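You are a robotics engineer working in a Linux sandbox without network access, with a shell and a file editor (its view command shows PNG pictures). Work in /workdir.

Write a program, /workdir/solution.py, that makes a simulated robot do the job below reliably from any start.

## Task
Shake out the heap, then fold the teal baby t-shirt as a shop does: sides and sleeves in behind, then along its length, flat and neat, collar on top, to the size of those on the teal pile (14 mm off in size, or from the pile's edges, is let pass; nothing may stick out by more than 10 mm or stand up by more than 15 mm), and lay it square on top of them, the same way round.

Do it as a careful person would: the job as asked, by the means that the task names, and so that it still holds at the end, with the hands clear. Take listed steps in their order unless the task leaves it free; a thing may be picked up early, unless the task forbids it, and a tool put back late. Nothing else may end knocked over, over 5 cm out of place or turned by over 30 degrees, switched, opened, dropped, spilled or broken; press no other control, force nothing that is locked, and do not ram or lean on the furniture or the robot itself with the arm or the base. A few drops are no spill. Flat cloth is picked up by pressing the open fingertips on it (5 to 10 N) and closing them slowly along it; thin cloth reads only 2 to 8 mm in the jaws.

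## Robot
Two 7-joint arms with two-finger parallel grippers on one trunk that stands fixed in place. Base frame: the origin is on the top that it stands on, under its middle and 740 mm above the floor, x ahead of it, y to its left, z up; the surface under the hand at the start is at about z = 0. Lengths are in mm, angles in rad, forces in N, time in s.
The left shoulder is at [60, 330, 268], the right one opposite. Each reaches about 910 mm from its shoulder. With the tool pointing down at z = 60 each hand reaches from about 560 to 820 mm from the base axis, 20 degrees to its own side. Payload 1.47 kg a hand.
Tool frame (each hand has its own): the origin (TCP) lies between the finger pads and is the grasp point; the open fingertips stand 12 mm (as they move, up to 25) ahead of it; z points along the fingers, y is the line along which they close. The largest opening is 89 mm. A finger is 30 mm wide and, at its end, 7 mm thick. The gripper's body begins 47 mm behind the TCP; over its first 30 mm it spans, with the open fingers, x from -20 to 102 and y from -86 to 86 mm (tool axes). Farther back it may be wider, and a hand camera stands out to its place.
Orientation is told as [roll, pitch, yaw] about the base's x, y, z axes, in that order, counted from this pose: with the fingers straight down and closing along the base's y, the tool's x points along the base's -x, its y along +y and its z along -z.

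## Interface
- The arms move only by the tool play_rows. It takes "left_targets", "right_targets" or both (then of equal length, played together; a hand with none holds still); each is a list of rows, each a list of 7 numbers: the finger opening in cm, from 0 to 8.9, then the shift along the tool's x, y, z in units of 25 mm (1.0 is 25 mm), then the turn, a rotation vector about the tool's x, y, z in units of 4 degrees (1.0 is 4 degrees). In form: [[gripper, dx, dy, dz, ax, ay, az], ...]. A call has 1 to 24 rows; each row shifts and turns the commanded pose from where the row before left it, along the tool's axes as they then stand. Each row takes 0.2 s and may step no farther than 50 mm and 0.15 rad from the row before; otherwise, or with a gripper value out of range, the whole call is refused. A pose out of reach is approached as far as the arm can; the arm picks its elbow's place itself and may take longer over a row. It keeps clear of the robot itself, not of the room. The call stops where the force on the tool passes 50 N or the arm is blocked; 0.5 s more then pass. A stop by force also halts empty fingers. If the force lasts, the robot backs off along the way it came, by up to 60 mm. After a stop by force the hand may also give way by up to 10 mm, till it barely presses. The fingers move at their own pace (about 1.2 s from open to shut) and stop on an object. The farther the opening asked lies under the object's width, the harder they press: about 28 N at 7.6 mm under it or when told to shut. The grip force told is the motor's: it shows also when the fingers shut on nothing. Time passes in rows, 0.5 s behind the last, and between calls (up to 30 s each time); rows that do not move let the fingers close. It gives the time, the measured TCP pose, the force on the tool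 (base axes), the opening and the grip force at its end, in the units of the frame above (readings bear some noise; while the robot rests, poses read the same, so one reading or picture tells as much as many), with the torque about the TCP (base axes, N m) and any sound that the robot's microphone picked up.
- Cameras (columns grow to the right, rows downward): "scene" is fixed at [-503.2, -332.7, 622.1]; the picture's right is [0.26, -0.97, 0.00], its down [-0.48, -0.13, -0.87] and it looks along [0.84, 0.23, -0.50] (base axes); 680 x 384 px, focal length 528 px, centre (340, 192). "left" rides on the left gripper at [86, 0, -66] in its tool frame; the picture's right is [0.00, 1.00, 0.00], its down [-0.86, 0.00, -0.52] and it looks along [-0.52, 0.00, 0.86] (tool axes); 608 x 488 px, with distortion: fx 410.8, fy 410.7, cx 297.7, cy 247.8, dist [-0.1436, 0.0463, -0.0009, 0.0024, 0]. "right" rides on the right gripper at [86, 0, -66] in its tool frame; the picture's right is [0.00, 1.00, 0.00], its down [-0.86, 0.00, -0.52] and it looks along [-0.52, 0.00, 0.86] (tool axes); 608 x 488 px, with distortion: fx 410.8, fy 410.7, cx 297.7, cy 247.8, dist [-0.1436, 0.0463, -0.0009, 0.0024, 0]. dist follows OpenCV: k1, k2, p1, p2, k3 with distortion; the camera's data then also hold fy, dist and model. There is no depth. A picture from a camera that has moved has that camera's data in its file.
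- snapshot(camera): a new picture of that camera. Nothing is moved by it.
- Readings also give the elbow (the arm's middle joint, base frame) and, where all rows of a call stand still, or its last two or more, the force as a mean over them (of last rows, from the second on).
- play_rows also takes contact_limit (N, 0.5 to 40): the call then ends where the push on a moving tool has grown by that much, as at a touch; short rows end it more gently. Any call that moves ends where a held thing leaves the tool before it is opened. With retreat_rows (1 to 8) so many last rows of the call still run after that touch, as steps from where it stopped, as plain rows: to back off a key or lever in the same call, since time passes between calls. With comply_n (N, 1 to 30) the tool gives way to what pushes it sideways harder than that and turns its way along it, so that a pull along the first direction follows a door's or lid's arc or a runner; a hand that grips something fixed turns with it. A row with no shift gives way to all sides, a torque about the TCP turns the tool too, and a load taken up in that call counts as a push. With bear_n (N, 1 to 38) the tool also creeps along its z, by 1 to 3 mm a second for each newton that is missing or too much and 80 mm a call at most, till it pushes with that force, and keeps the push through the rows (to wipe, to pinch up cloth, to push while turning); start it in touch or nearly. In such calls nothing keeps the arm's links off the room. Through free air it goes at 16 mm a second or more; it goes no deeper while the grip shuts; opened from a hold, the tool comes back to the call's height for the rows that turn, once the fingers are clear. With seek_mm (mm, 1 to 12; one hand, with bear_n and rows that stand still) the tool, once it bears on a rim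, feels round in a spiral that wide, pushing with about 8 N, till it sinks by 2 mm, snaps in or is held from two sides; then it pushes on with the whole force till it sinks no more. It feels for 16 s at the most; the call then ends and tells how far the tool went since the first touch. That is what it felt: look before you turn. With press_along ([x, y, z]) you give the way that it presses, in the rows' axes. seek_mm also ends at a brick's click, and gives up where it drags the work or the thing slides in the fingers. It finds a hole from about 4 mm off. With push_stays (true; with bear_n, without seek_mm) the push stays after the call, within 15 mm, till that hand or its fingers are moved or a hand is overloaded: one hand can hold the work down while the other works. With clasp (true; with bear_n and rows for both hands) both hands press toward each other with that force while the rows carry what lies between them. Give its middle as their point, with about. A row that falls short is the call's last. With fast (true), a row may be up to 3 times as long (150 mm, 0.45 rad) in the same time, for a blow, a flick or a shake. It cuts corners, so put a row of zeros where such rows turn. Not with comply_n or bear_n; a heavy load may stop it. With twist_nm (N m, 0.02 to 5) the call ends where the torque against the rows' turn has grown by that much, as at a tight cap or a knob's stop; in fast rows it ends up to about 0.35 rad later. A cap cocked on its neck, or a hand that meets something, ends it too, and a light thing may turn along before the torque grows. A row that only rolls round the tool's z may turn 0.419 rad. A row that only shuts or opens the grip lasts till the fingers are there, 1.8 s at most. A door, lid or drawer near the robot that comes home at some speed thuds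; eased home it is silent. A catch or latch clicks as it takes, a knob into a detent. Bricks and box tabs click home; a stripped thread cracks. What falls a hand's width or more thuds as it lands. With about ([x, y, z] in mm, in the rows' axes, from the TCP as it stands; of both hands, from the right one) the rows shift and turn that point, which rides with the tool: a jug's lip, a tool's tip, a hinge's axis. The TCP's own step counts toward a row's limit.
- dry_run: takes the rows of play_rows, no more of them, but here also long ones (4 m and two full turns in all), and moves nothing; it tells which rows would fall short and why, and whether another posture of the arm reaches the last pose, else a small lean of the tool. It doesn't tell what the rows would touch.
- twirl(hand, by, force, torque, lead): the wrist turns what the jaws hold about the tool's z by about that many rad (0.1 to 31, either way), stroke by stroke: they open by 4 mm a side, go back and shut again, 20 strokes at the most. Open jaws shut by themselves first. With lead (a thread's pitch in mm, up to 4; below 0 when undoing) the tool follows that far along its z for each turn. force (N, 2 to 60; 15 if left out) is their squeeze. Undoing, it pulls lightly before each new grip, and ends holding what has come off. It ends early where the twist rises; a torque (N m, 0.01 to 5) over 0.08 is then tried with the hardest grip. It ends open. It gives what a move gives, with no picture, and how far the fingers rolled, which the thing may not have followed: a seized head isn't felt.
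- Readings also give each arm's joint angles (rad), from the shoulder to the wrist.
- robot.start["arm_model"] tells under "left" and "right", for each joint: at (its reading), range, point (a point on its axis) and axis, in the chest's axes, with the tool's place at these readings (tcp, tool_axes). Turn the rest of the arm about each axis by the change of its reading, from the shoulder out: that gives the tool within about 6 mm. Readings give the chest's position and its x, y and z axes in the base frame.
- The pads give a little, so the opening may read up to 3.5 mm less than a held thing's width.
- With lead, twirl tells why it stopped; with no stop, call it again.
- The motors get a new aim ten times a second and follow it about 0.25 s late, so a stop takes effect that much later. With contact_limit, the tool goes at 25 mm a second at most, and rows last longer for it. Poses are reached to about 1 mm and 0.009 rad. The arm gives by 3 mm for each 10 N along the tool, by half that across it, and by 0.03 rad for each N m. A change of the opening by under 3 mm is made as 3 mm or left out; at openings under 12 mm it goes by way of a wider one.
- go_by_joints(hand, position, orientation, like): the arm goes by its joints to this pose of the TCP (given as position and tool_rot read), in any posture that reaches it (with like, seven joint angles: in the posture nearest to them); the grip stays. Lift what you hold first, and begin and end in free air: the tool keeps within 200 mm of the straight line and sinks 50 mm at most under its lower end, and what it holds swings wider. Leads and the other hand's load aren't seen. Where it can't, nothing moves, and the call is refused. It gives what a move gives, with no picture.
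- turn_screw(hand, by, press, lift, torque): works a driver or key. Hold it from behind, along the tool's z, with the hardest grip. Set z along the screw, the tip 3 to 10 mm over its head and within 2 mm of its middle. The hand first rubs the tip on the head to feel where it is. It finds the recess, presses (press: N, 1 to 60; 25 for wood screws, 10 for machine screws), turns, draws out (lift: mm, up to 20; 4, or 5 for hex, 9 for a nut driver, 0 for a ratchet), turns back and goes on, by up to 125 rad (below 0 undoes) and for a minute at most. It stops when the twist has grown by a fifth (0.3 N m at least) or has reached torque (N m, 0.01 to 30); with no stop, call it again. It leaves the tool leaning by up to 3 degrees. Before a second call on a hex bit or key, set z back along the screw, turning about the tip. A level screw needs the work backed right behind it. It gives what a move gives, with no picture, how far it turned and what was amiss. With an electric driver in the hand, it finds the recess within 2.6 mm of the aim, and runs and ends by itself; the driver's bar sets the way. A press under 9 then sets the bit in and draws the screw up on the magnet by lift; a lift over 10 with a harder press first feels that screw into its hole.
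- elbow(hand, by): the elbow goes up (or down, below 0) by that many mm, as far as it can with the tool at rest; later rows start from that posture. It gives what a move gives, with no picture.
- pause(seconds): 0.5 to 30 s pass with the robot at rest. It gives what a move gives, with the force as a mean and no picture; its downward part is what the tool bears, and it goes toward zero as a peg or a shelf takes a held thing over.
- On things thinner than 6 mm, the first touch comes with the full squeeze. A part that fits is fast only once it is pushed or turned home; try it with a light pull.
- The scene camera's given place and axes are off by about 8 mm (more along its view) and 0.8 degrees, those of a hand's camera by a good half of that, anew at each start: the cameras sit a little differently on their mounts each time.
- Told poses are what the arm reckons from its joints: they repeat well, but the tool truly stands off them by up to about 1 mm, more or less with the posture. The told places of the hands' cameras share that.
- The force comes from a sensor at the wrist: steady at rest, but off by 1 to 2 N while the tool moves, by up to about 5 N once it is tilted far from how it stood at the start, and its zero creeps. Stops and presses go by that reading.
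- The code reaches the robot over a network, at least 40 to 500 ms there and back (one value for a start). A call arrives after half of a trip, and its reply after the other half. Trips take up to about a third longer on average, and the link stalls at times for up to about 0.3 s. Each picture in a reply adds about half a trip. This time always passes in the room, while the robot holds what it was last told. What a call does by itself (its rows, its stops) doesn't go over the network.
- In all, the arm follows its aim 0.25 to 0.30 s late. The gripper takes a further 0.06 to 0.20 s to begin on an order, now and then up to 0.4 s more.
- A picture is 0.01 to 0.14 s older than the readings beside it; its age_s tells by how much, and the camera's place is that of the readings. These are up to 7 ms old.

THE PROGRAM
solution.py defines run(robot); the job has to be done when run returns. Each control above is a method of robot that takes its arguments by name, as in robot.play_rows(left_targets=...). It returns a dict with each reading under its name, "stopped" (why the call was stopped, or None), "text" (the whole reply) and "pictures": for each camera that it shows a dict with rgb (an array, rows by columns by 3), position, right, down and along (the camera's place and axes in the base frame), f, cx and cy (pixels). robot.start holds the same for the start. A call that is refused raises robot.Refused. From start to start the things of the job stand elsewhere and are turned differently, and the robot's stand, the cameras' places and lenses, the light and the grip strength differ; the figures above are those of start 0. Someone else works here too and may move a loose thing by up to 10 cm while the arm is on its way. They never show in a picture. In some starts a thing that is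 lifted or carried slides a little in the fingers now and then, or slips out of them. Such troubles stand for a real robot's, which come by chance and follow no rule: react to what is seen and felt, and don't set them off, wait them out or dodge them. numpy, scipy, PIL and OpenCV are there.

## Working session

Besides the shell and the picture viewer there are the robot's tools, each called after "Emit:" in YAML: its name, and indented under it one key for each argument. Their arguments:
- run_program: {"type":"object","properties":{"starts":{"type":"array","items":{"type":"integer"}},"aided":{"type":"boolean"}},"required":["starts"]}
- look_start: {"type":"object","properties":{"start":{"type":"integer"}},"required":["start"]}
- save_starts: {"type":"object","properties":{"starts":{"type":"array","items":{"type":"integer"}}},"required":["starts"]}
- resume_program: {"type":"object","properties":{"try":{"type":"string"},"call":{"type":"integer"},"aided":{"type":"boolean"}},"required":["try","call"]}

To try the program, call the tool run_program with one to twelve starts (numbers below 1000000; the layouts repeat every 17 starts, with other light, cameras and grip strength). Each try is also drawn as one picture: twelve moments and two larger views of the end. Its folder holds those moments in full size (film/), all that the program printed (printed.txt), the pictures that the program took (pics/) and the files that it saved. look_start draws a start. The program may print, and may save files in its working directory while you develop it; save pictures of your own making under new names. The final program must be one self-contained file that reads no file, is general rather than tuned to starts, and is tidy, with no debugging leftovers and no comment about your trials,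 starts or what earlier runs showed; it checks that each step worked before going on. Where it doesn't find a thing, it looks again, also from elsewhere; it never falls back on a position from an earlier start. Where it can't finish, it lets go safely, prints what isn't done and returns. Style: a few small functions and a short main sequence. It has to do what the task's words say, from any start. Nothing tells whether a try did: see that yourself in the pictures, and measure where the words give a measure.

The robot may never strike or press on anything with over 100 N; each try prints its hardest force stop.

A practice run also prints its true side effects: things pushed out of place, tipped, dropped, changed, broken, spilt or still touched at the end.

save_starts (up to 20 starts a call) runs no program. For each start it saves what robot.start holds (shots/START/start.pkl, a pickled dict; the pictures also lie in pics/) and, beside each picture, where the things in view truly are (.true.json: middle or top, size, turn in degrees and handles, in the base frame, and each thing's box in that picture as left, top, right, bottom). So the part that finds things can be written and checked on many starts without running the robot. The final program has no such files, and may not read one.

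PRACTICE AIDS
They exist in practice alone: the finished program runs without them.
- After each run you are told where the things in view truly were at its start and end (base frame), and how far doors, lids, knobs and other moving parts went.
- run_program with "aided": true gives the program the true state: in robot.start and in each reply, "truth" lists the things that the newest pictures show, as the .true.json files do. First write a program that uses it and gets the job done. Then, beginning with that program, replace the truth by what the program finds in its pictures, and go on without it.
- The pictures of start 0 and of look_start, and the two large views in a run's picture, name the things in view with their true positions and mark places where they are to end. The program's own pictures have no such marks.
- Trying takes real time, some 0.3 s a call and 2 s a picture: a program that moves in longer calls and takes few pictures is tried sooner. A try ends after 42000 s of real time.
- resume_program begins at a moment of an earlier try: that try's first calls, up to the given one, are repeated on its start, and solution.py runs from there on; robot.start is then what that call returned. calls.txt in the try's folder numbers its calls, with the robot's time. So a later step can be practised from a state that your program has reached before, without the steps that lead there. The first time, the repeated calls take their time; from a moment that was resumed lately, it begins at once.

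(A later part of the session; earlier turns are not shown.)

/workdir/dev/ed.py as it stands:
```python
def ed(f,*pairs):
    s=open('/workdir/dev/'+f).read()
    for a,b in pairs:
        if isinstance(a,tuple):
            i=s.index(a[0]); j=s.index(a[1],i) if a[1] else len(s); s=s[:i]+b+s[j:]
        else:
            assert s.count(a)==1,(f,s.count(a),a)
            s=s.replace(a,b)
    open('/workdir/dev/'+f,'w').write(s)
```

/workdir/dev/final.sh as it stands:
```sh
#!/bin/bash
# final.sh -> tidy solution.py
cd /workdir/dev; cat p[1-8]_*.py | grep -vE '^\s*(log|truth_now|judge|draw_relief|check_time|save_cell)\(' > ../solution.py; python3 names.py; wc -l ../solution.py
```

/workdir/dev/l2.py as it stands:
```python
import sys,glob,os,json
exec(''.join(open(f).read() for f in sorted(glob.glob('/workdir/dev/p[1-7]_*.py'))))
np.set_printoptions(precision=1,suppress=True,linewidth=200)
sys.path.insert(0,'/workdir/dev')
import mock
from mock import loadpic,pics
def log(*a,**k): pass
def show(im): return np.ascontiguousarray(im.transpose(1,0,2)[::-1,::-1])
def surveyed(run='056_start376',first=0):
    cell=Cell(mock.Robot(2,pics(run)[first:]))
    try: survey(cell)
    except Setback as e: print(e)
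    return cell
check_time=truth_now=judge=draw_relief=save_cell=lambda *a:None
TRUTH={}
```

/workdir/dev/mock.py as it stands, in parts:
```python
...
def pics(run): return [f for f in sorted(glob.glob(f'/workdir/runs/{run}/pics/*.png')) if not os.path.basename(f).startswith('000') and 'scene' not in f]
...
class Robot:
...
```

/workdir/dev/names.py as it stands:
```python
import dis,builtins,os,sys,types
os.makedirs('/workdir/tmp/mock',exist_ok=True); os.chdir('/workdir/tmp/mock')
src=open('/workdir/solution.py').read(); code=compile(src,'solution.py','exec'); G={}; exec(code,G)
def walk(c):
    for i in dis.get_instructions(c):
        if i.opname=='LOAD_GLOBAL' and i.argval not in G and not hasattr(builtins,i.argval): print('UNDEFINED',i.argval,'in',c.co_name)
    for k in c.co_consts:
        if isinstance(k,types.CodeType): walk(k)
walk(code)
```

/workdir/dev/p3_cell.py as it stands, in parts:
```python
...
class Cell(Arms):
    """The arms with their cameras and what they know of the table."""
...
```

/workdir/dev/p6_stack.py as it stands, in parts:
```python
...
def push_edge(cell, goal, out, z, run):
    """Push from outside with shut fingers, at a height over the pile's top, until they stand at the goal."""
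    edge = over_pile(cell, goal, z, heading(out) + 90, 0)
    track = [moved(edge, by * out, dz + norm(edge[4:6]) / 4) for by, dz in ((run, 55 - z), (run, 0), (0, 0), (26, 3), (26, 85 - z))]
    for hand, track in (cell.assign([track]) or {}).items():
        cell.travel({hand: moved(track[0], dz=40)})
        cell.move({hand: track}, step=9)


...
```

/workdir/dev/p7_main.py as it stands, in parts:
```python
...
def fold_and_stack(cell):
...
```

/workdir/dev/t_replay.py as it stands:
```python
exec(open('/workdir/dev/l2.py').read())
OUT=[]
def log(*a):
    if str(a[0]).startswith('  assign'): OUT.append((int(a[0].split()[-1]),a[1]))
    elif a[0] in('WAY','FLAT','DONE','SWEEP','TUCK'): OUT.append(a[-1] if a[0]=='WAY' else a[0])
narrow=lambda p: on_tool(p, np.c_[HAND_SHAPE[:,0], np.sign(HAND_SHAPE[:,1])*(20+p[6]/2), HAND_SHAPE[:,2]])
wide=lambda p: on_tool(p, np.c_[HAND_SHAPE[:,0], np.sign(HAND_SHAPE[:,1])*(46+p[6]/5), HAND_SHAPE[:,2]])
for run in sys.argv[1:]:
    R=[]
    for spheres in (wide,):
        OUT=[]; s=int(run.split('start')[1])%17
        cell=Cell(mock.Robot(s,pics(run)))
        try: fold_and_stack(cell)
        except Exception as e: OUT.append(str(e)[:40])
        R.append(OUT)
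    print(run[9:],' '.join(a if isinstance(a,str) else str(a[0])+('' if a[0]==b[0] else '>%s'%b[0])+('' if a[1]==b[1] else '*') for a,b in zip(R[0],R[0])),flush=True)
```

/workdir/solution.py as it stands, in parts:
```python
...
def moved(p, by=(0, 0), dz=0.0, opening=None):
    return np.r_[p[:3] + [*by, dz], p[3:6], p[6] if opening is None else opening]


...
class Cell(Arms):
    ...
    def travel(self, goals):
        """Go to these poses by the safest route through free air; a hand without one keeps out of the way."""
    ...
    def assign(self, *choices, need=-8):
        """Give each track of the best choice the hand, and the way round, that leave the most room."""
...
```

```bash
cd /workdir && PYTHONPATH=/workdir/dev python3 - <<'E'
from ed import ed
ed('p6_stack.py',
("""    for hand, track in (cell.assign([track]) or {}).items():
        cell.travel({hand: moved(track[0], dz=40)})""",
"""    leaned = track + np.array([0, 0, 2, 0, *(-15 * out), 0])
    for hand, track in (cell.assign([track], need=3) or cell.assign([track], [leaned]) or {}).items():
        cell.travel({hand: moved(track[0], dz=40)})"""))
E
timeout 500 python3 dev/t_replay.py 064_start479 064_start546 2>&1 | tail -30 | cut -c1-250; dev/final.sh; cp solution.py dev/final_v18.py
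```

```text
479 15 one tip 27 two tips 11 collar 11 hem FLAT 7 10 -21 19 2 24 SWEEP 74 18 33 48 TUCK 11 40 34 31 DONE
546 31 one tip 11 two tips 11 collar FLAT 4 9 2 80 10 15 22 33 TUCK -5 0 41 15 TUCK -7 -6 38 15 TUCK -8 -8 38 TUCK -9 -9 37 the shirt does not lie square on the pil
1383 ../solution.py
```

```bash
cd /workdir && PYTHONPATH=/workdir/dev python3 - <<'E'
from ed import ed
ed('p6_stack.py',
("""np.array([0, 0, 2, 0, *(-15 * out), 0])""","""np.array([0, 0, 3, 0, 13, 0, 0])"""))
E
timeout 500 python3 dev/t_replay.py 064_start546 2>&1 | tail -30 | cut -c1-250
```

```text
546 31 one tip 11 two tips 11 collar FLAT 4 9 2 80 10 15 22 33 TUCK -5 4 41 15 TUCK -7 1 38 15 TUCK -8 0 38 TUCK -9 -2 37 the shirt does not lie square on the pil
```

```bash
cd /workdir && dev/final.sh; cp solution.py dev/final_v18.py; python3 -c "import ast;ast.parse(open('solution.py').read())"
```

```text
1383 ../solution.py
```

Emit:
run_program:
  starts: [595,596,597,598,599,600,601,602,603,604,605,606]

```text
start 595: the program ran to its end; ended at 616 s after 291 calls; force stops 0; side effects: none; picture: runs/066_start595/film.png
truly, at the start (base frame, mm): teal baby t-shirt middle [133.0, -106.0, 32.0], its own corners (two of the hem, then the upper outer ends) [[86.0, -141.0, 2.0], [119.0, -129.0, 2.0], [216.0, -157.0, 5.0], [98.0, -33.0, 6.0]], the middle of its top edge [217.0, -61.0, 8.0], 23% lying open; purple washcloth middle [469.0, -359.0, 28.0], its own corners [[479.0, -351.0, 11.0], [563.0, -323.0, 19.0], [568.0, -302.0, 27.0], [359.0, -298.0, 27.0]], 25% lying open; small wicker basket middle [463.0, -350.0, 35.0], turned -90.0 degrees; filler leaflet middle [537.0, -670.0, 133.0], turned -90.0 degrees; folded baby t-shirt middle [245.0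, -573.0, 30.0], turned -99.0 degrees; folded baby t-shirt middle [253.0, -578.0, 10.0], turned -101.0 degrees; box leaflet middle [537.0, 180.0, 133.0], turned -90.0 degrees
truly, at the end (base frame, mm): teal baby t-shirt middle [236.0, -574.0, 51.0], its own corners (two of the hem, then the upper outer ends) [[325.0, -542.0, 58.0], [312.0, -626.0, 51.0], [246.0, -567.0, 48.0], [220.0, -534.0, 53.0]], the middle of its top edge [313.0, -583.0, 46.0], 30% lying open; folded baby t-shirt middle [245.0, -573.0, 30.0], turned -99.0 degrees; folded baby t-shirt middle [253.0, -578.0, 10.0], turned -101.0 degrees; purple washcloth middle [469.0, -359.0, 28.0], its own corners [[479.0, -351.0, 11.0], [563.0, -323.0, 19.0], [568.0, -302.0, 27.0], [359.0, -298.0, 27.0]], 25% lying open; small wicker basket middle [463.0, -350.0, 35.0], turned -90.0 degrees; filler leaflet middle [537.0, -670.0, 133.0], turned -90.0 degrees
Done: folding the shirt and laying it square on the pile.

start 596: the program ran to its end; ended at 574 s after 274 calls; force stops 0; side effects: none; picture: runs/066_start596/film.png
truly, at the start (base frame, mm): teal baby t-shirt middle [133.0, -106.0, 32.0], its own corners (two of the hem, then the upper outer ends) [[86.0, -141.0, 2.0], [119.0, -129.0, 2.0], [216.0, -157.0, 5.0], [98.0, -33.0, 6.0]], the middle of its top edge [217.0, -61.0, 8.0], 23% lying open; folded baby t-shirt middle [184.0, -528.0, 30.0], turned -63.0 degrees; folded baby t-shirt middle [189.0, -517.0, 10.0], turned -66.0 degrees; purple washcloth middle [469.0, -359.0, 28.0], its own corners [[479.0, -351.0, 11.0], [563.0, -323.0, 19.0], [568.0, -302.0, 27.0], [359.0, -298.0, 27.0]], 25% lying open; small wicker basket middle [463.0, -350.0, 35.0],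 turned -90.0 degrees; filler leaflet middle [537.0, -670.0, 133.0], turned -90.0 degrees; box leaflet middle [537.0, 180.0, 133.0], turned -90.0 degrees
truly, at the end (base frame, mm): teal baby t-shirt middle [177.0, -531.0, 51.0], its own corners (two of the hem, then the upper outer ends) [[238.0, -460.0, 56.0], [268.0, -525.0, 47.0], [191.0, -591.0, 51.0], [171.0, -520.0, 50.0]], the middle of its top edge [245.0, -497.0, 54.0], 28% lying open; folded baby t-shirt middle [184.0, -528.0, 30.0], turned -63.0 degrees; folded baby t-shirt middle [189.0, -517.0, 10.0], turned -66.0 degrees; purple washcloth middle [469.0, -359.0, 28.0], its own corners [[479.0, -351.0, 11.0], [563.0, -323.0, 19.0], [568.0, -302.0, 27.0], [359.0, -298.0, 27.0]], 25% lying open; small wicker basket middle [463.0, -350.0, 35.0], turned -90.0 degrees
Done: folding the shirt and laying it square on the pile.

start 597: the program ran to its end; ended at 4340 s after 1855 calls; force stops 0; side effects: baby pile was pushed out of place; picture: runs/066_start597/film.png
truly, at the start (base frame, mm): teal baby t-shirt middle [83.0, 144.0, 32.0], its own corners (two of the hem, then the upper outer ends) [[36.0, 108.0, 2.0], [69.0, 121.0, 2.0], [165.0, 93.0, 5.0], [47.0, 217.0, 6.0]], the middle of its top edge [167.0, 189.0, 8.0], 23% lying open; purple washcloth middle [419.0, -109.0, 28.0], its own corners [[429.0, -101.0, 11.0], [513.0, -73.0, 19.0], [518.0, -52.0, 27.0], [309.0, -48.0, 27.0]], 25% lying open; small wicker basket middle [413.0, -100.0, 35.0], turned -90.0 degrees; box leaflet middle [487.0, 430.0, 133.0], turned -90.0 degrees
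truly, at the end (base frame, mm): teal baby t-shirt middle [211.0, -155.0, 13.0], its own corners (two of the hem, then the upper outer ends) [[288.0, -128.0, 11.0], [281.0, -166.0, 8.0], [229.0, -206.0, 9.0], [213.0, -90.0, 9.0]], the middle of its top edge [288.0, -161.0, 9.0], 26% lying open; box leaflet middle [487.0, 430.0, 133.0], turned -90.0 degrees; filler leaflet middle [487.0, -420.0, 133.0], turned -90.0 degrees
This attempt is given up: the shirt does not lie square on the pile.
This attempt is given up: the shirt does not lie flat on the pile.
This attempt is given up: the shirt would not spread out flat.
This attempt is given up: the folded shirt is not of the pile's size.
This attempt is given up: the folded shirt is not of the pile's size.
This attempt is given up: the folded shirt is not of the pile's size.
This attempt is given up: the folded shirt is not of the pile's size.
Not done: folding the shirt and laying it square on the pile.
Done: putting the basket back.

start 598: the program ran to its end; ended at 1314 s after 599 calls; force stops 0; side effects: none; picture: runs/066_start598/film.png
truly, at the start (base frame, mm): teal baby t-shirt middle [133.0, -106.0, 32.0], its own corners (two of the hem, then the upper outer ends) [[86.0, -141.0, 2.0], [119.0, -129.0, 2.0], [216.0, -157.0, 5.0], [98.0, -33.0, 6.0]], the middle of its top edge [217.0, -61.0, 8.0], 23% lying open; filler leaflet middle [537.0, -670.0, 133.0], turned -90.0 degrees; purple washcloth middle [469.0, -359.0, 28.0], its own corners [[479.0, -351.0, 11.0], [563.0, -323.0, 19.0], [568.0, -302.0, 27.0], [359.0, -298.0, 27.0]], 25% lying open; small wicker basket middle [463.0, -350.0, 35.0], turned -90.0 degrees; box leaflet middle [537.0, 180.0, 133.0], turned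 -90.0 degrees
truly, at the end (base frame, mm): teal baby t-shirt middle [172.0, -526.0, 51.0], its own corners (two of the hem, then the upper outer ends) [[263.0, -521.0, 53.0], [229.0, -591.0, 50.0], [171.0, -561.0, 47.0], [174.0, -481.0, 48.0]], the middle of its top edge [246.0, -551.0, 52.0], 29% lying open; folded baby t-shirt middle [178.0, -530.0, 30.0], turned -106.0 degrees; folded baby t-shirt middle [186.0, -537.0, 10.0], turned -109.0 degrees; purple washcloth middle [469.0, -359.0, 28.0], its own corners [[479.0, -351.0, 11.0], [563.0, -323.0, 19.0], [568.0, -302.0, 27.0], [359.0, -298.0, 27.0]], 25% lying open; small wicker basket middle [463.0, -350.0, 35.0], turned -90.0 degrees
This attempt is given up: the shirt does not lie square on the pile.
Done: folding the shirt and laying it square on the pile.

start 599: the program ran to its end; ended at 1897 s after 748 calls; force stops 0; side effects: none; picture: runs/066_start599/film.png
truly, at the start (base frame, mm): teal baby t-shirt middle [133.0, -106.0, 32.0], its own corners (two of the hem, then the upper outer ends) [[86.0, -142.0, 2.0], [119.0, -129.0, 2.0], [216.0, -157.0, 5.0], [98.0, -33.0, 6.0]], the middle of its top edge [217.0, -61.0, 8.0], 23% lying open; box leaflet middle [537.0, 180.0, 133.0], turned -90.0 degrees; purple washcloth middle [469.0, -359.0, 28.0], its own corners [[479.0, -351.0, 11.0], [563.0, -323.0, 19.0], [568.0, -302.0, 27.0], [359.0, -298.0, 27.0]], 25% lying open; small wicker basket middle [463.0, -350.0, 35.0], turned -90.0 degrees; folded baby t-shirt middle [218.0, -594.0, 30.0], turned -111.0 degrees; filler leaflet middle [537.0, -670.0, 133.0], turned -90.0 degrees; folded baby t-shirt middle [226.0, -598.0, 10.0], turned -113.0 degrees
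truly, at the end (base frame, mm): teal baby t-shirt middle [212.0, -588.0, 51.0], its own corners (two of the hem, then the upper outer ends) [[301.0, -585.0, 50.0], [277.0, -653.0, 51.0], [196.0, -638.0, 49.0], [212.0, -567.0, 45.0]], the middle of its top edge [277.0, -624.0, 46.0], 28% lying open; folded baby t-shirt middle [218.0, -594.0, 30.0], turned -111.0 degrees; folded baby t-shirt middle [226.0, -598.0, 10.0], turned -113.0 degrees; purple washcloth middle [469.0, -359.0, 28.0], its own corners [[479.0, -351.0, 11.0], [563.0, -323.0, 19.0], [568.0, -302.0, 27.0], [359.0, -298.0, 27.0]], 25% lying open; small wicker basket middle [463.0, -350.0, 35.0], turned -90.0 degrees; filler leaflet middle [537.0, -670.0, 133.0], turned -90.0 degrees
This attempt is given up: the collar does not lie flat and level with the hem.
This attempt is given up: the shirt does not lie square on the pile.
Done: folding the shirt and laying it square on the pile.

start 600: the program ran to its end; ended at 625 s after 291 calls; force stops 0; side effects: none; picture: runs/066_start600/film.png
truly, at the start (base frame, mm): teal baby t-shirt middle [133.0, -106.0, 32.0], its own corners (two of the hem, then the upper outer ends) [[86.0, -141.0, 2.0], [119.0, -129.0, 2.0], [216.0, -157.0, 5.0], [98.0, -33.0, 6.0]], the middle of its top edge [217.0, -61.0, 8.0], 23% lying open; filler leaflet middle [537.0, -670.0, 133.0], turned -90.0 degrees; purple washcloth middle [469.0, -359.0, 28.0], its own corners [[479.0, -351.0, 11.0], [563.0, -323.0, 19.0], [568.0, -302.0, 27.0], [359.0, -298.0, 27.0]], 25% lying open; box leaflet middle [537.0, 180.0, 133.0], turned -90.0 degrees; small wicker basket middle [463.0, -350.0, 35.0], turned -90.0 degrees; folded baby t-shirt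 middle [179.0, -545.0, 30.0], turned -118.0 degrees; folded baby t-shirt middle [187.0, -547.0, 10.0], turned -120.0 degrees
truly, at the end (base frame, mm): teal baby t-shirt middle [176.0, -532.0, 51.0], its own corners (two of the hem, then the upper outer ends) [[260.0, -550.0, 53.0], [230.0, -602.0, 51.0], [143.0, -578.0, 49.0], [173.0, -535.0, 52.0]], the middle of its top edge [244.0, -577.0, 47.0], 28% lying open; folded baby t-shirt middle [176.0, -542.0, 30.0], turned -119.0 degrees; folded baby t-shirt middle [189.0, -540.0, 10.0], turned -121.0 degrees; purple washcloth middle [469.0, -359.0, 28.0], its own corners [[479.0, -351.0, 11.0], [563.0, -323.0, 19.0], [568.0, -302.0, 27.0], [359.0, -298.0, 27.0]], 25% lying open; small wicker basket middle [463.0, -350.0, 35.0], turned -90.0 degrees; filler leaflet middle [537.0, -670.0, 133.0], turned -90.0 degrees
Done: folding the shirt and laying it square on the pile.

start 601: the program ran to its end; ended at 558 s after 222 calls; force stops 0; side effects: none; picture: runs/066_start601/film.png
truly, at the start (base frame, mm): teal baby t-shirt middle [133.0, -106.0, 32.0], its own corners (two of the hem, then the upper outer ends) [[86.0, -142.0, 2.0], [119.0, -129.0, 2.0], [216.0, -157.0, 5.0], [98.0, -33.0, 6.0]], the middle of its top edge [217.0, -61.0, 8.0], 23% lying open; purple washcloth middle [469.0, -359.0, 28.0], its own corners [[479.0, -351.0, 11.0], [563.0, -323.0, 19.0], [568.0, -302.0, 27.0], [359.0, -298.0, 27.0]], 25% lying open; small wicker basket middle [463.0, -350.0, 35.0], turned -90.0 degrees; filler leaflet middle [537.0, -670.0, 133.0], turned -90.0 degrees; folded baby t-shirt middle [202.0, -480.0, 30.0], turned -96.0 degrees; folded baby t-shirt middle [210.0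, -483.0, 10.0], turned -99.0 degrees; box leaflet middle [537.0, 180.0, 133.0], turned -90.0 degrees
truly, at the end (base frame, mm): teal baby t-shirt middle [197.0, -480.0, 52.0], its own corners (two of the hem, then the upper outer ends) [[288.0, -456.0, 53.0], [276.0, -523.0, 55.0], [175.0, -523.0, 54.0], [210.0, -510.0, 59.0]], the middle of its top edge [271.0, -505.0, 55.0], 28% lying open; folded baby t-shirt middle [202.0, -480.0, 30.0], turned -96.0 degrees; folded baby t-shirt middle [210.0, -483.0, 10.0], turned -99.0 degrees; purple washcloth middle [469.0, -359.0, 28.0], its own corners [[479.0, -351.0, 11.0], [563.0, -323.0, 19.0], [568.0, -302.0, 27.0], [359.0, -298.0, 27.0]], 25% lying open; small wicker basket middle [463.0, -350.0, 35.0], turned -90.0 degrees; filler leaflet middle [537.0, -670.0, 133.0], turned -90.0 degrees
Done: folding the shirt and laying it square on the pile.

start 602: the program ran to its end; ended at 1918 s after 811 calls; force stops 0; side effects: none; picture: runs/066_start602/film.png
truly, at the start (base frame, mm): teal baby t-shirt middle [133.0, -106.0, 32.0], its own corners (two of the hem, then the upper outer ends) [[86.0, -141.0, 2.0], [119.0, -129.0, 2.0], [216.0, -157.0, 5.0], [98.0, -33.0, 6.0]], the middle of its top edge [217.0, -61.0, 8.0], 23% lying open; box leaflet middle [537.0, 180.0, 133.0], turned -90.0 degrees; purple washcloth middle [469.0, -359.0, 28.0], its own corners [[479.0, -351.0, 11.0], [563.0, -323.0, 19.0], [568.0, -302.0, 27.0], [359.0, -298.0, 27.0]], 25% lying open; folded baby t-shirt middle [167.0, -495.0, 30.0], turned -109.0 degrees; small wicker basket middle [463.0, -350.0, 35.0], turned -90.0 degrees; folded baby t-shirt middle [175.0, -500.0, 10.0], turned -112.0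 degrees; filler leaflet middle [537.0, -670.0, 133.0], turned -90.0 degrees
truly, at the end (base frame, mm): teal baby t-shirt middle [160.0, -493.0, 51.0], its own corners (two of the hem, then the upper outer ends) [[250.0, -485.0, 50.0], [228.0, -554.0, 51.0], [173.0, -538.0, 49.0], [153.0, -521.0, 56.0]], the middle of its top edge [230.0, -521.0, 55.0], 29% lying open; folded baby t-shirt middle [168.0, -495.0, 30.0], turned -109.0 degrees; folded baby t-shirt middle [175.0, -500.0, 10.0], turned -112.0 degrees; purple washcloth middle [469.0, -359.0, 28.0], its own corners [[479.0, -351.0, 11.0], [563.0, -323.0, 19.0], [568.0, -302.0, 27.0], [359.0, -298.0, 27.0]], 25% lying open; small wicker basket middle [463.0, -350.0, 35.0], turned -90.0 degrees; filler leaflet middle [537.0, -670.0, 133.0], turned -90.0 degrees
This attempt is given up: the shirt does not lie square on the pile.
Done: folding the shirt and laying it square on the pile.

start 603: the program ran to its end; ended at 844 s after 394 calls; force stops 0; side effects: none; picture: runs/066_start603/film.png
truly, at the start (base frame, mm): teal baby t-shirt middle [133.0, -106.0, 32.0], its own corners (two of the hem, then the upper outer ends) [[86.0, -141.0, 2.0], [119.0, -129.0, 2.0], [216.0, -157.0, 5.0], [98.0, -33.0, 6.0]], the middle of its top edge [217.0, -61.0, 8.0], 23% lying open; purple washcloth middle [469.0, -359.0, 28.0], its own corners [[479.0, -351.0, 11.0], [563.0, -323.0, 19.0], [568.0, -302.0, 27.0], [359.0, -298.0, 27.0]], 25% lying open; small wicker basket middle [463.0, -350.0, 35.0], turned -90.0 degrees; filler leaflet middle [537.0, -670.0, 133.0], turned -90.0 degrees; box leaflet middle [537.0, 180.0, 133.0], turned -90.0 degrees; folded baby t-shirt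 middle [191.0, -510.0, 30.0], turned -64.0 degrees; folded baby t-shirt middle [197.0, -498.0, 10.0], turned -67.0 degrees
truly, at the end (base frame, mm): teal baby t-shirt middle [187.0, -516.0, 51.0], its own corners (two of the hem, then the upper outer ends) [[253.0, -446.0, 56.0], [281.0, -516.0, 50.0], [192.0, -487.0, 49.0], [219.0, -527.0, 54.0]], the middle of its top edge [253.0, -484.0, 51.0], 29% lying open; folded baby t-shirt middle [192.0, -510.0, 30.0], turned -64.0 degrees; folded baby t-shirt middle [197.0, -498.0, 10.0], turned -67.0 degrees; purple washcloth middle [469.0, -359.0, 28.0], its own corners [[479.0, -351.0, 11.0], [563.0, -323.0, 19.0], [568.0, -302.0, 27.0], [359.0, -298.0, 27.0]], 25% lying open; small wicker basket middle [463.0, -350.0, 35.0], turned -90.0 degrees; filler leaflet middle [537.0, -670.0, 133.0], turned -90.0 degrees
Done: folding the shirt and laying it square on the pile.

start 604: the program ran to its end; ended at 563 s after 239 calls; force stops 0; side effects: none; picture: runs/066_start604/film.png
truly, at the start (base frame, mm): teal baby t-shirt middle [133.0, -106.0, 32.0], its own corners (two of the hem, then the upper outer ends) [[86.0, -142.0, 2.0], [119.0, -129.0, 2.0], [216.0, -157.0, 5.0], [98.0, -33.0, 6.0]], the middle of its top edge [217.0, -61.0, 8.0], 23% lying open; box leaflet middle [537.0, 180.0, 133.0], turned -90.0 degrees; purple washcloth middle [469.0, -359.0, 28.0], its own corners [[479.0, -351.0, 11.0], [563.0, -323.0, 19.0], [568.0, -302.0, 27.0], [359.0, -298.0, 27.0]], 25% lying open; filler leaflet middle [537.0, -670.0, 133.0], turned -90.0 degrees; small wicker basket middle [463.0, -350.0, 35.0], turned -90.0 degrees; folded baby t-shirt middle [222.0, -595.0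, 30.0], turned -64.0 degrees; folded baby t-shirt middle [227.0, -583.0, 10.0], turned -67.0 degrees
truly, at the end (base frame, mm): teal baby t-shirt middle [212.0, -597.0, 51.0], its own corners (two of the hem, then the upper outer ends) [[272.0, -523.0, 64.0], [301.0, -605.0, 49.0], [254.0, -645.0, 50.0], [170.0, -585.0, 51.0]], the middle of its top edge [275.0, -552.0, 51.0], 29% lying open; folded baby t-shirt middle [222.0, -595.0, 30.0], turned -64.0 degrees; folded baby t-shirt middle [227.0, -583.0, 10.0], turned -67.0 degrees; purple washcloth middle [469.0, -359.0, 28.0], its own corners [[479.0, -351.0, 11.0], [563.0, -323.0, 19.0], [568.0, -302.0, 27.0], [359.0, -298.0, 27.0]], 25% lying open; small wicker basket middle [463.0, -350.0, 35.0], turned -90.0 degrees; filler leaflet middle [537.0, -670.0, 133.0], turned -90.0 degrees
Done: folding the shirt and laying it square on the pile.

start 605: the program ran to its end; ended at 1526 s after 626 calls; force stops 0; side effects: none; picture: runs/066_start605/film.png
truly, at the start (base frame, mm): teal baby t-shirt middle [133.0, -106.0, 32.0], its own corners (two of the hem, then the upper outer ends) [[86.0, -142.0, 2.0], [119.0, -129.0, 2.0], [216.0, -157.0, 5.0], [98.0, -33.0, 6.0]], the middle of its top edge [217.0, -61.0, 8.0], 23% lying open; filler leaflet middle [537.0, -670.0, 133.0], turned -90.0 degrees; folded baby t-shirt middle [182.0, -533.0, 30.0], turned -94.0 degrees; purple washcloth middle [469.0, -359.0, 28.0], its own corners [[479.0, -351.0, 11.0], [563.0, -323.0, 19.0], [568.0, -302.0, 27.0], [359.0, -298.0, 27.0]], 25% lying open; folded baby t-shirt middle [191.0, -534.0, 10.0], turned -97.0 degrees; small wicker basket middle [463.0, -350.0, 35.0], turned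 -90.0 degrees; box leaflet middle [537.0, 180.0, 133.0], turned -90.0 degrees
truly, at the end (base frame, mm): teal baby t-shirt middle [175.0, -532.0, 51.0], its own corners (two of the hem, then the upper outer ends) [[267.0, -503.0, 56.0], [262.0, -569.0, 57.0], [200.0, -514.0, 48.0], [190.0, -554.0, 55.0]], the middle of its top edge [244.0, -543.0, 46.0], 29% lying open; folded baby t-shirt middle [183.0, -533.0, 30.0], turned -93.0 degrees; folded baby t-shirt middle [191.0, -534.0, 10.0], turned -97.0 degrees; purple washcloth middle [469.0, -359.0, 28.0], its own corners [[479.0, -351.0, 11.0], [563.0, -323.0, 19.0], [568.0, -302.0, 27.0], [359.0, -298.0, 27.0]], 25% lying open; small wicker basket middle [463.0, -350.0, 35.0], turned -90.0 degrees; filler leaflet middle [537.0, -670.0, 133.0], turned -90.0 degrees
This attempt is given up: the collar does not lie flat and level with the hem.
Done: folding the shirt and laying it square on the pile.

start 606: the program ran to its end; ended at 554 s after 247 calls; force stops 0; side effects: none; picture: runs/066_start606/film.png
truly, at the start (base frame, mm): teal baby t-shirt middle [133.0, -106.0, 32.0], its own corners (two of the hem, then the upper outer ends) [[86.0, -141.0, 2.0], [119.0, -129.0, 2.0], [216.0, -157.0, 5.0], [98.0, -33.0, 6.0]], the middle of its top edge [217.0, -61.0, 8.0], 23% lying open; box leaflet middle [537.0, 180.0, 133.0], turned -90.0 degrees; filler leaflet middle [537.0, -670.0, 133.0], turned -90.0 degrees; purple washcloth middle [469.0, -359.0, 28.0], its own corners [[479.0, -351.0, 11.0], [563.0, -323.0, 19.0], [568.0, -302.0, 27.0], [359.0, -298.0, 27.0]], 25% lying open; small wicker basket middle [463.0, -350.0, 35.0], turned -90.0 degrees; folded baby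 t-shirt middle [227.0, -591.0, 30.0], turned -102.0 degrees; folded baby t-shirt middle [235.0, -597.0, 10.0], turned -105.0 degrees
truly, at the end (base frame, mm): teal baby t-shirt middle [216.0, -591.0, 52.0], its own corners (two of the hem, then the upper outer ends) [[312.0, -555.0, 56.0], [291.0, -640.0, 50.0], [191.0, -651.0, 57.0], [232.0, -588.0, 45.0]], the middle of its top edge [286.0, -616.0, 47.0], 29% lying open; folded baby t-shirt middle [227.0, -591.0, 30.0], turned -102.0 degrees; folded baby t-shirt middle [235.0, -597.0, 10.0], turned -105.0 degrees; purple washcloth middle [469.0, -359.0, 28.0], its own corners [[479.0, -351.0, 11.0], [563.0, -323.0, 19.0], [568.0, -302.0, 27.0], [359.0, -298.0, 27.0]], 25% lying open; small wicker basket middle [463.0, -350.0, 35.0], turned -90.0 degrees; filler leaflet middle [537.0, -670.0, 133.0], turned -90.0 degrees
Done: folding the shirt and laying it square on the pile.
```

```bash
cd /workdir && ls -d runs/06[5-9]* && cmp solution.py dev/final_v18.py && echo same; cat dev/verify.py; python3 dev/verify.py 066
```

```text
runs/066_start595
runs/066_start596
runs/066_start597
runs/066_start598
runs/066_start599
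runs/066_start600
runs/066_start601
runs/066_start602
runs/066_start603
runs/066_start604
runs/066_start605
runs/066_start606
same
"""python3 dev/verify.py RUN : measure the end state of each try from its own pictures"""
import sys,glob,os,json
exec(open('/workdir/solution.py').read())
np.set_printoptions(precision=1,suppress=True,linewidth=200)
def loadpic(f):
    j=json.load(open(f[:-4]+'.json')); p={k:(np.array(v) if isinstance(v,list) else v) for k,v in j.items()}
    p['rgb']=cv2.imread(f)[...,::-1]; return p
def cloth_of(pic,c,z):
    v=TopView(pic,c,z,(280,280))
    return min([Cloth(v,k) for k in outlines(grow(grow(v.teal,2),-2))],key=lambda k:norm(k.centre-c))
ims=[]
for d in sorted(glob.glob(f'/workdir/runs/{sys.argv[1]}*')):
  try:
    F=[f for f in sorted(glob.glob(d+'/pics/*_right.png'),key=lambda f:int(os.path.basename(f).split('_')[0]))][1:]
    err=mount_error([loadpic(f) for f in F[:4]],np.array([260,-350]))
    L=lambda f: remounted(loadpic(f),err)
    last=L(F[-1]); c=last['position'][:2]
    P=[L(f) for f in F[4:12]]
    k=[i for i in range(len(P)-1) if abs(P[i]['position'][2]-335)<16 and abs(P[i+1]['position'][2]-335)<16 and abs(P[i]['position'][1]-P[i+1]['position'][1])>70][0]
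    c=cloth_of(P[k+2],c,20).centre
    top=np.percentile(Relief(P[k:k+2],c,20).within(Frame(c,[1,0]),120)[:,2],90)
    pc=cloth_of(P[k+2],c,top-20); pile,size=box(pc,print_direction(pc))
    cl=cloth_of(last,pile.origin,top+11); o=pile.local(cl.outline)
    over=np.array([o.max(0),-o.min(0)])-size/2
    rel=Relief([L(F[-3]),L(F[-2])],pile.origin,top); pts=rel.within(pile,size-12)[:,2]-top
    fr,sz=box(cl,pile.along)
    print(d[-8:],'pile',pile.origin,'%.0f'%heading(pile.along),size,'top %.1f'%top,'| over collar/left/fold/right',over.ravel(),'outline size',sz,'| height med %.1f p99 %.1f'%(np.median(pts),np.percentile(pts,99)),'print turn %.0f'%wrap(heading(print_direction(cl))-heading(print_direction(pc))))
    v=TopView(last,pile.origin,top+14,(200,200))
    S=1.6; M=np.c_[-pile.side/S,-pile.along/S,pile.place([120,120])-v.origin]
    im=cv2.warpAffine(v.rgb,M,(int(240*S),)*2,flags=cv2.WARP_INVERSE_MAP|cv2.INTER_CUBIC)
    for g,col in ((0,(255,0,0)),(14,(255,255,0))):
        a=((120-size[::-1]/2-g)*S).astype(int); b=((120+size[::-1]/2+g)*S).astype(int); cv2.rectangle(im,a.tolist(),b.tolist(),col,1)
    cv2.putText(im,d[-3:],(4,16),0,0.6,(0,0,0),2); ims.append(im)
  except Exception as e: print(d[-8:],'ERR',repr(e))
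while len(ims)%4: ims.append(ims[0]*0)
cv2.imwrite('/workdir/tmp/t.png',np.vstack([np.hstack(ims[i:i+4]) for i in range(0,len(ims),4)])[...,::-1])
start595 pile [ 244.9 -573.9] -9 [177.7 163.8] top 39.5 | over collar/left/fold/right [-4.   4.5  0.2  6.3] outline size [172.8 165.9] | height med 22.5 p99 30.0 print turn -1
start596 pile [ 183.8 -529.6] 26 [178.2 163.6] top 39.5 | over collar/left/fold/right [ 0.2  2.3 -1.9 -0.7] outline size [175.8 157.4] | height med 25.5 p99 30.0 print turn 2
start597 ERR IndexError('list index out of range')
start598 pile [ 176.2 -529.9] -17 [178.3 163.9] top 36.5 | over collar/left/fold/right [-2.3  1.5 -3.   0.2] outline size [171.9 163.1] | height med 24.0 p99 30.0 print turn -3
start599 pile [ 217.  -593.6] -21 [177.5 163.2] top 38.0 | over collar/left/fold/right [-2.6  2.3 -2.7 -5.1] outline size [171.1 158.6] | height med 25.5 p99 30.0 print turn -5
start600 pile [ 178.9 -544.3] -28 [178.6 164.1] top 36.5 | over collar/left/fold/right [-2.2 10.6 -1.8 -7.7] outline size [177.2 160.1] | height med 25.5 p99 30.0 print turn -2
start601 pile [ 201.4 -480.9] -7 [177.5 163.5] top 38.0 | over collar/left/fold/right [ 0.6  0.6 -4.9  4.8] outline size [170.  158.9] | height med 24.0 p99 31.5 print turn -8
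start602 pile [ 165.5 -496.9] -20 [178.9 163.4] top 39.5 | over collar/left/fold/right [-4.5  5.2 -1.1  4.2] outline size [173.2 163.8] | height med 24.0 p99 28.5 print turn -2
start603 pile [ 191.9 -514.1] 25 [178.4 163.9] top 42.5 | over collar/left/fold/right [ 0.2  2.5 -2.6  5.6] outline size [175.3 168. ] | height med 22.5 p99 30.0 print turn -3
start604 pile [ 221.8 -594.8] 25 [178.1 164.1] top 38.0 | over collar/left/fold/right [-0.3  3.2 -0.4  0.1] outline size [176.4 165.3] | height med 24.0 p99 28.5 print turn 1
start605 pile [ 182.  -532.9] -4 [177.3 162.7] top 39.5 | over collar/left/fold/right [1.5 2.8 0.9 1.1] outline size [177.6 164.5] | height med 21.0 p99 28.5 print turn -6
start606 pile [ 225.3 -593.9] -13 [175.6 161.1] top 44.0 | over collar/left/fold/right [-5.6  5.7  3.2 -1. ] outline size [171.4 161. ] | height med 22.5 p99 28.5 print turn -0
```

View /workdir/tmp/t.png

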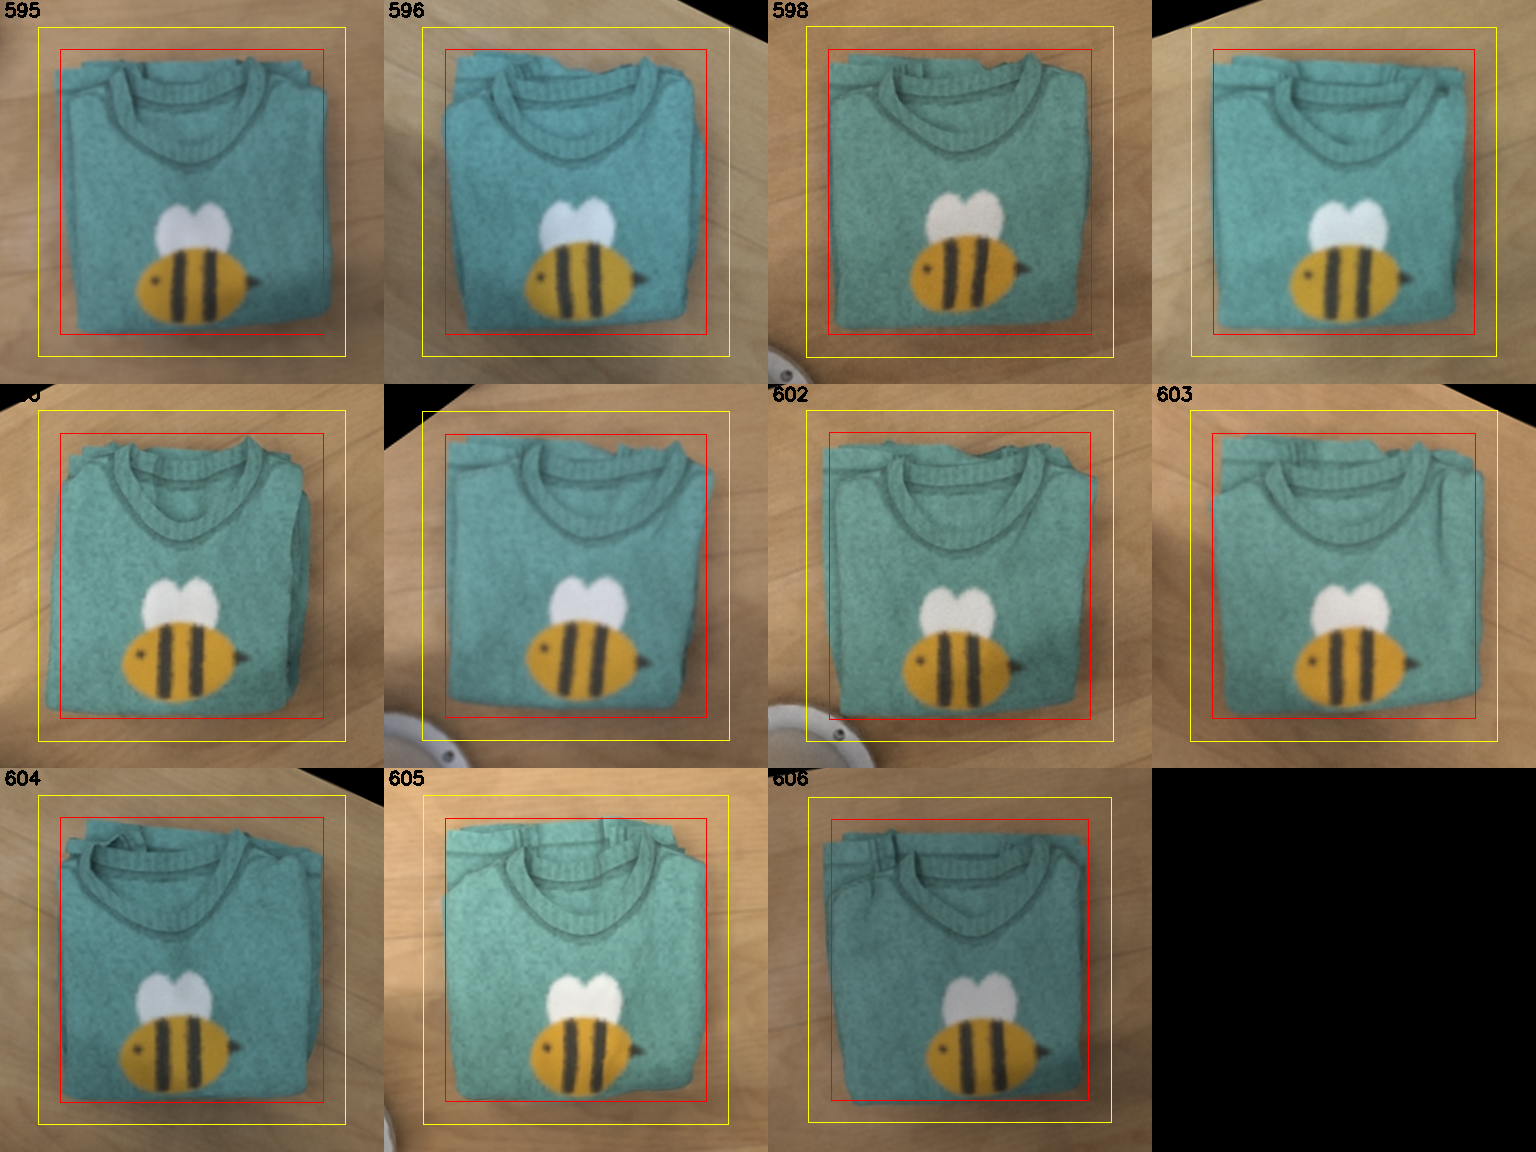

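View /workdir/runs/066_start597/film.png

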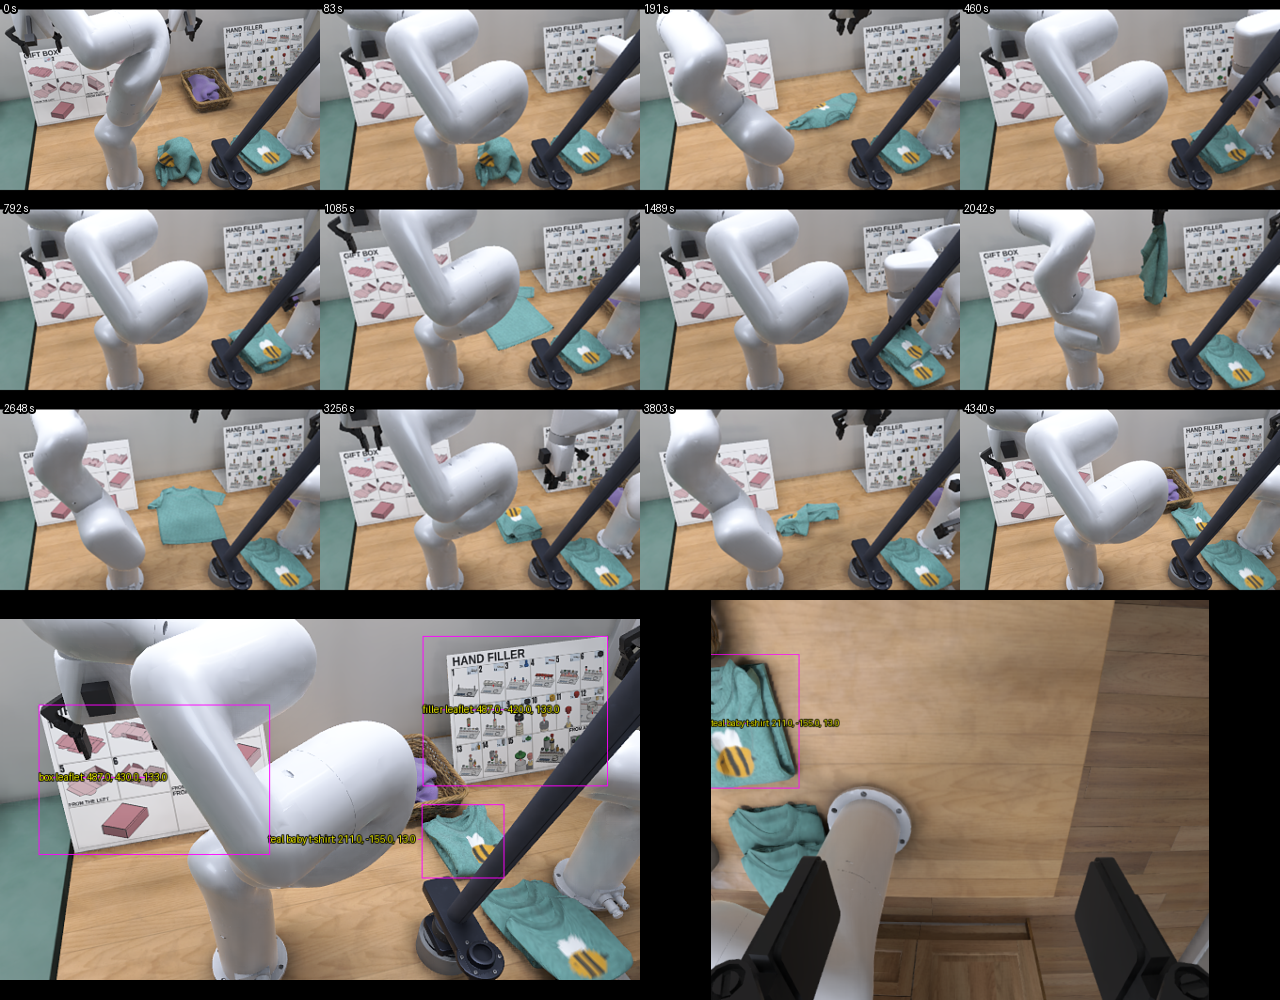

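```bash
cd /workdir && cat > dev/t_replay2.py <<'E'
exec(open('/workdir/dev/l2.py').read())
def log(*a):
    if a[0] in('FLAT','DONE','SWEEP','TUCK','ON PILE','PILE SHIFT','staged','collar','pile','UNDO','hem at','packet'): print('  ',*a,flush=True)
    elif a[0]=='RELIEF': print('     ',*a[:3])
    elif a[0]=='strip': print('  ',*a[:2])
    elif a[0]=='WAY': print('  ',a[1],end=';')
for run in sys.argv[1:]:
    print('==',run); s=int(run.split('start')[1])%17
    P=sorted(pics(run),key=lambda f:int(os.path.basename(f).split('_')[0]))
    cell=Cell(mock.Robot(s,P))
    for r in range(3):
        try: fold_and_stack(cell); break
        except Exception as e: print('ROUND',str(e)[:60],os.path.basename(P[0]))
E
(timeout 560 python3 dev/t_replay2.py 066_start597 066_start600 066_start605 > tmp/a.txt 2>&1 &) ; timeout 560 python3 dev/t_replay2.py 066_start598 066_start599 066_start602 > tmp/b.txt 2>&1; sleep 5; cut -c1-170 tmp/a.txt
```

```text
== 066_start597
   pile [  51. -175.] 11 [177. 163.] 39.5
   one tip;   two tips;   collar;   FLAT
   strip [345. 155.]
   hem at [46. -1.] [197.  17.]
   packet [276.  23.] -179 [170. 158.]
   packet [ 289. -124.] 13 [173. 159.]
   staged [-4. -4.] bee 144.0
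   collar 0.8
   PILE SHIFT [0. 0.] -1 0.7
      RELIEF [12. 26. 32. 36.] [-29.  55.]
      RELIEF [ 9. 24. 30. 33.] [ -2. -12.]
      RELIEF [ 9. 22. 28. 32.] [-65. -48.]
      RELIEF [10. 22. 28. 32.] [38. 58.]
   ON PILE [-3. -5.] -2 0.8 beyond [ 5. -4. -4.  9.] hem 20
      RELIEF [12. 24. 28. 32.] [29. 70.]
      RELIEF [12. 22. 28. 30.] [-44. -20.]
      RELIEF [12. 22. 27. 30.] [-37.  60.]
   ON PILE [ 5. -4.] -4 0.77 beyond [ 7. -0. -8. 10.] hem 15
      RELIEF [15. 22. 27. 30.] [14. 69.]
      RELIEF [16. 22. 27. 30.] [  1. -21.]
   ON PILE [12. -4.] -6 0.7 beyond [11.  1. -7. 12.] hem 10
      RELIEF [15. 22. 27. 30.] [ -9. -53.]
      RELIEF [18. 24. 28. 30.] [18. 67.]
   ON PILE [16. -4.] -5 0.74 beyond [12.  1. -7. 10.] hem 7
   TUCK [88. 46.]
      RELIEF [16. 24. 28. 30.] [-23.  63.]
      RELIEF [16. 22. 27. 28.] [ -9. -21.]
   ON PILE [15. -1.] -5 0.73 beyond [ 9.  5. -7.  7.] hem 7
ROUND the shirt does not lie square on the pile 425_left.png
   UNDO
   pile [  51. -175.] 11 [177. 163.] 39.5
   one tip;   two tips;   one tip;   two tips;   collar;   one tip;   two tips;   across;   collar;   hem;   FLAT
   strip [347. 151.]
   hem at [51. -1.] [195.   3.]
   packet [274.  18.] -171 [169. 156.]
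   packet [ 283. -132.] 3 [172. 156.]
   staged [-5. -8.] bee 134.0
   collar 0.75
   PILE SHIFT [-31.  -8.] -14 0.46
      RELIEF [20. 30. 45. 54.] [ 54. -40.]
      RELIEF [21. 30. 42. 48.] [ 41. -39.]
      RELIEF [22. 32. 40. 50.] [ 46. -38.]
      RELIEF [20. 30. 38. 50.] [25. 67.]
      RELIEF [16. 30. 38. 42.] [ 53. -41.]
      RELIEF [ 4. 24. 32. 34.] [-24.  35.]
      RELIEF [ 8. 24. 30. 36.] [-54. -56.]
ROUND the shirt does not lie flat on the pile 790_left.png
   UNDO
   pile [  10. -178.] 6 [239. 163.] 39.5
   one tip;   two tips;   across;   hem;   hem;   one tip;   two tips;   across;   hem;   one tip;   two tips;   across;   across;   across;   one tip;   two tips;ROUND t
== 066_start600
   pile [ 179. -544.] -28 [179. 164.] 36.5
   one tip;   two tips;   collar;   hem;   FLAT
   strip [346. 149.]
   strip [348. 150.]
   hem at [50.  2.] [113.  10.]
   packet [194.   1.] 173 [170. 156.]
   packet [244. -22.] -3 [176. 160.]
   staged [-2. -4.] bee 136.0
   collar 0.78
   PILE SHIFT [ -2. -20.] -3 0.83
      RELIEF [14. 26. 33. 36.] [-42.  56.]
      RELIEF [14. 26. 30. 34.] [-57. -33.]
      RELIEF [16. 24. 28. 30.] [ -9. -15.]
   ON PILE [-2.  2.] 3 0.76 beyond [-1. 11.  4. -9.] hem 1
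   TUCK [54. 82.]
      RELIEF [16. 26. 28. 32.] [  4. -17.]
      RELIEF [15. 24. 27. 28.] [-15. -20.]
   ON PILE [-1.  3.] 2 0.76 beyond [ 1. 10.  2. -8.] hem 1
   TUCK [36. 82.]
      RELIEF [16. 24. 27. 28.] [-11.  -7.]
   ON PILE [0. 5.] 0 0.74 beyond [ 1.  9. -1. -8.] hem 2
   TUCK [34. 82.]
      RELIEF [20. 26. 28. 30.] [-4. -7.]
      RELIEF [21. 26. 28. 30.] [-44.  61.]
   ON PILE [1. 4.] -1 0.74 beyond [ 2.  7. -2. -8.] hem 3
   DONE
== 066_start605
   pile [ 182. -533.] -4 [177. 163.] 39.5
   one tip;   two tips;   collar;   hem;   FLAT
   strip [344. 150.]
   strip [346. 150.]
   hem at [41. -2.] [104.  -7.]
   packet [186.  -6.] -180 [171. 154.]
   packet [243. -25.] 1 [178. 159.]
   staged [ 0. -4.] bee 150.0
   collar 0.79
   SWEEP
   packet [251. -25.] 0 [177. 159.]
   staged [-1. -4.] bee 149.0
   collar 0.79
   SWEEP
   packet [257. -25.] -3 [177. 161.]
   staged [-1. -2.] bee 148.0
   collar 0.79
   SWEEP
   packet [264. -25.] -1 [177. 161.]
   staged [-0. -2.] bee 149.0
   collar 0.8
ROUND the collar does not lie flat and level with the hem 248_left.png
   UNDO
   pile [ 182. -534.] -4 [177. 162.] 39.5
   one tip;   two tips;   across;   collar;   one tip;   two tips;   across;   across;   across;   collar;   FLAT
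   strip [337. 154.]
   strip [338. 153.]
   hem at [41.  0.] [103.   6.]
   packet [183.   1.] 179 [168. 159.]
   packet [241. -19.] -3 [172. 160.]
   staged [-5. -2.] bee 143.0
   collar 0.69
   SWEEP
   packet [243. -20.] -3 [172. 160.]
   staged [-5. -2.] bee 143.0
   collar 0.69
   SWEEP
   packet [245. -19.] -4 [170. 161.]
   staged [-7. -0.] bee 142.0
   collar 0.73
   PILE SHIFT [ 4. -9.] -10 0.43
      RELIEF [10. 21. 30. 33.] [-54.  53.]
      RELIEF [10. 21. 28. 32.] [-29. -62.]
      RELIEF [10. 20. 26. 30.] [ 55. -53.]
      RELIEF [10. 20. 26. 28.] [-4. 62.]
   ON PILE [-1. -9.] -1 0.88 beyond [-3.  2. -1. 18.] hem 7
   TUCK [ 34. -81.]
      RELIEF [10. 20. 26. 28.] [24. 62.]
   ON PILE [-1. -8.] 0 0.87 beyond [-1.  2. -1.  9.] hem 8
   TUCK [ 25. -81.]
      RELIEF [10. 20. 26. 27.] [-4. 62.]
   ON PILE [ 0. -8.] 1 0.89 beyond [ 0.  2. -1.  8.] hem 8
   TUCK [-56. -81.]
      RELIEF [ 9. 21. 26. 28.] [-44. -19.]
      RELIEF [10. 20. 26. 27.] [25. 67.]
   ON PILE [-0. -6.] -1 0.82 beyond [0. 3. 0. 8.] hem 9
   TUCK [ 32. -81.]
      RELIEF [14. 21. 26. 27.] [-41.  61.]
   ON PILE [-0. -4.] 0 0.84 beyond [1. 4. 1. 1.] hem 10
   DONE
```

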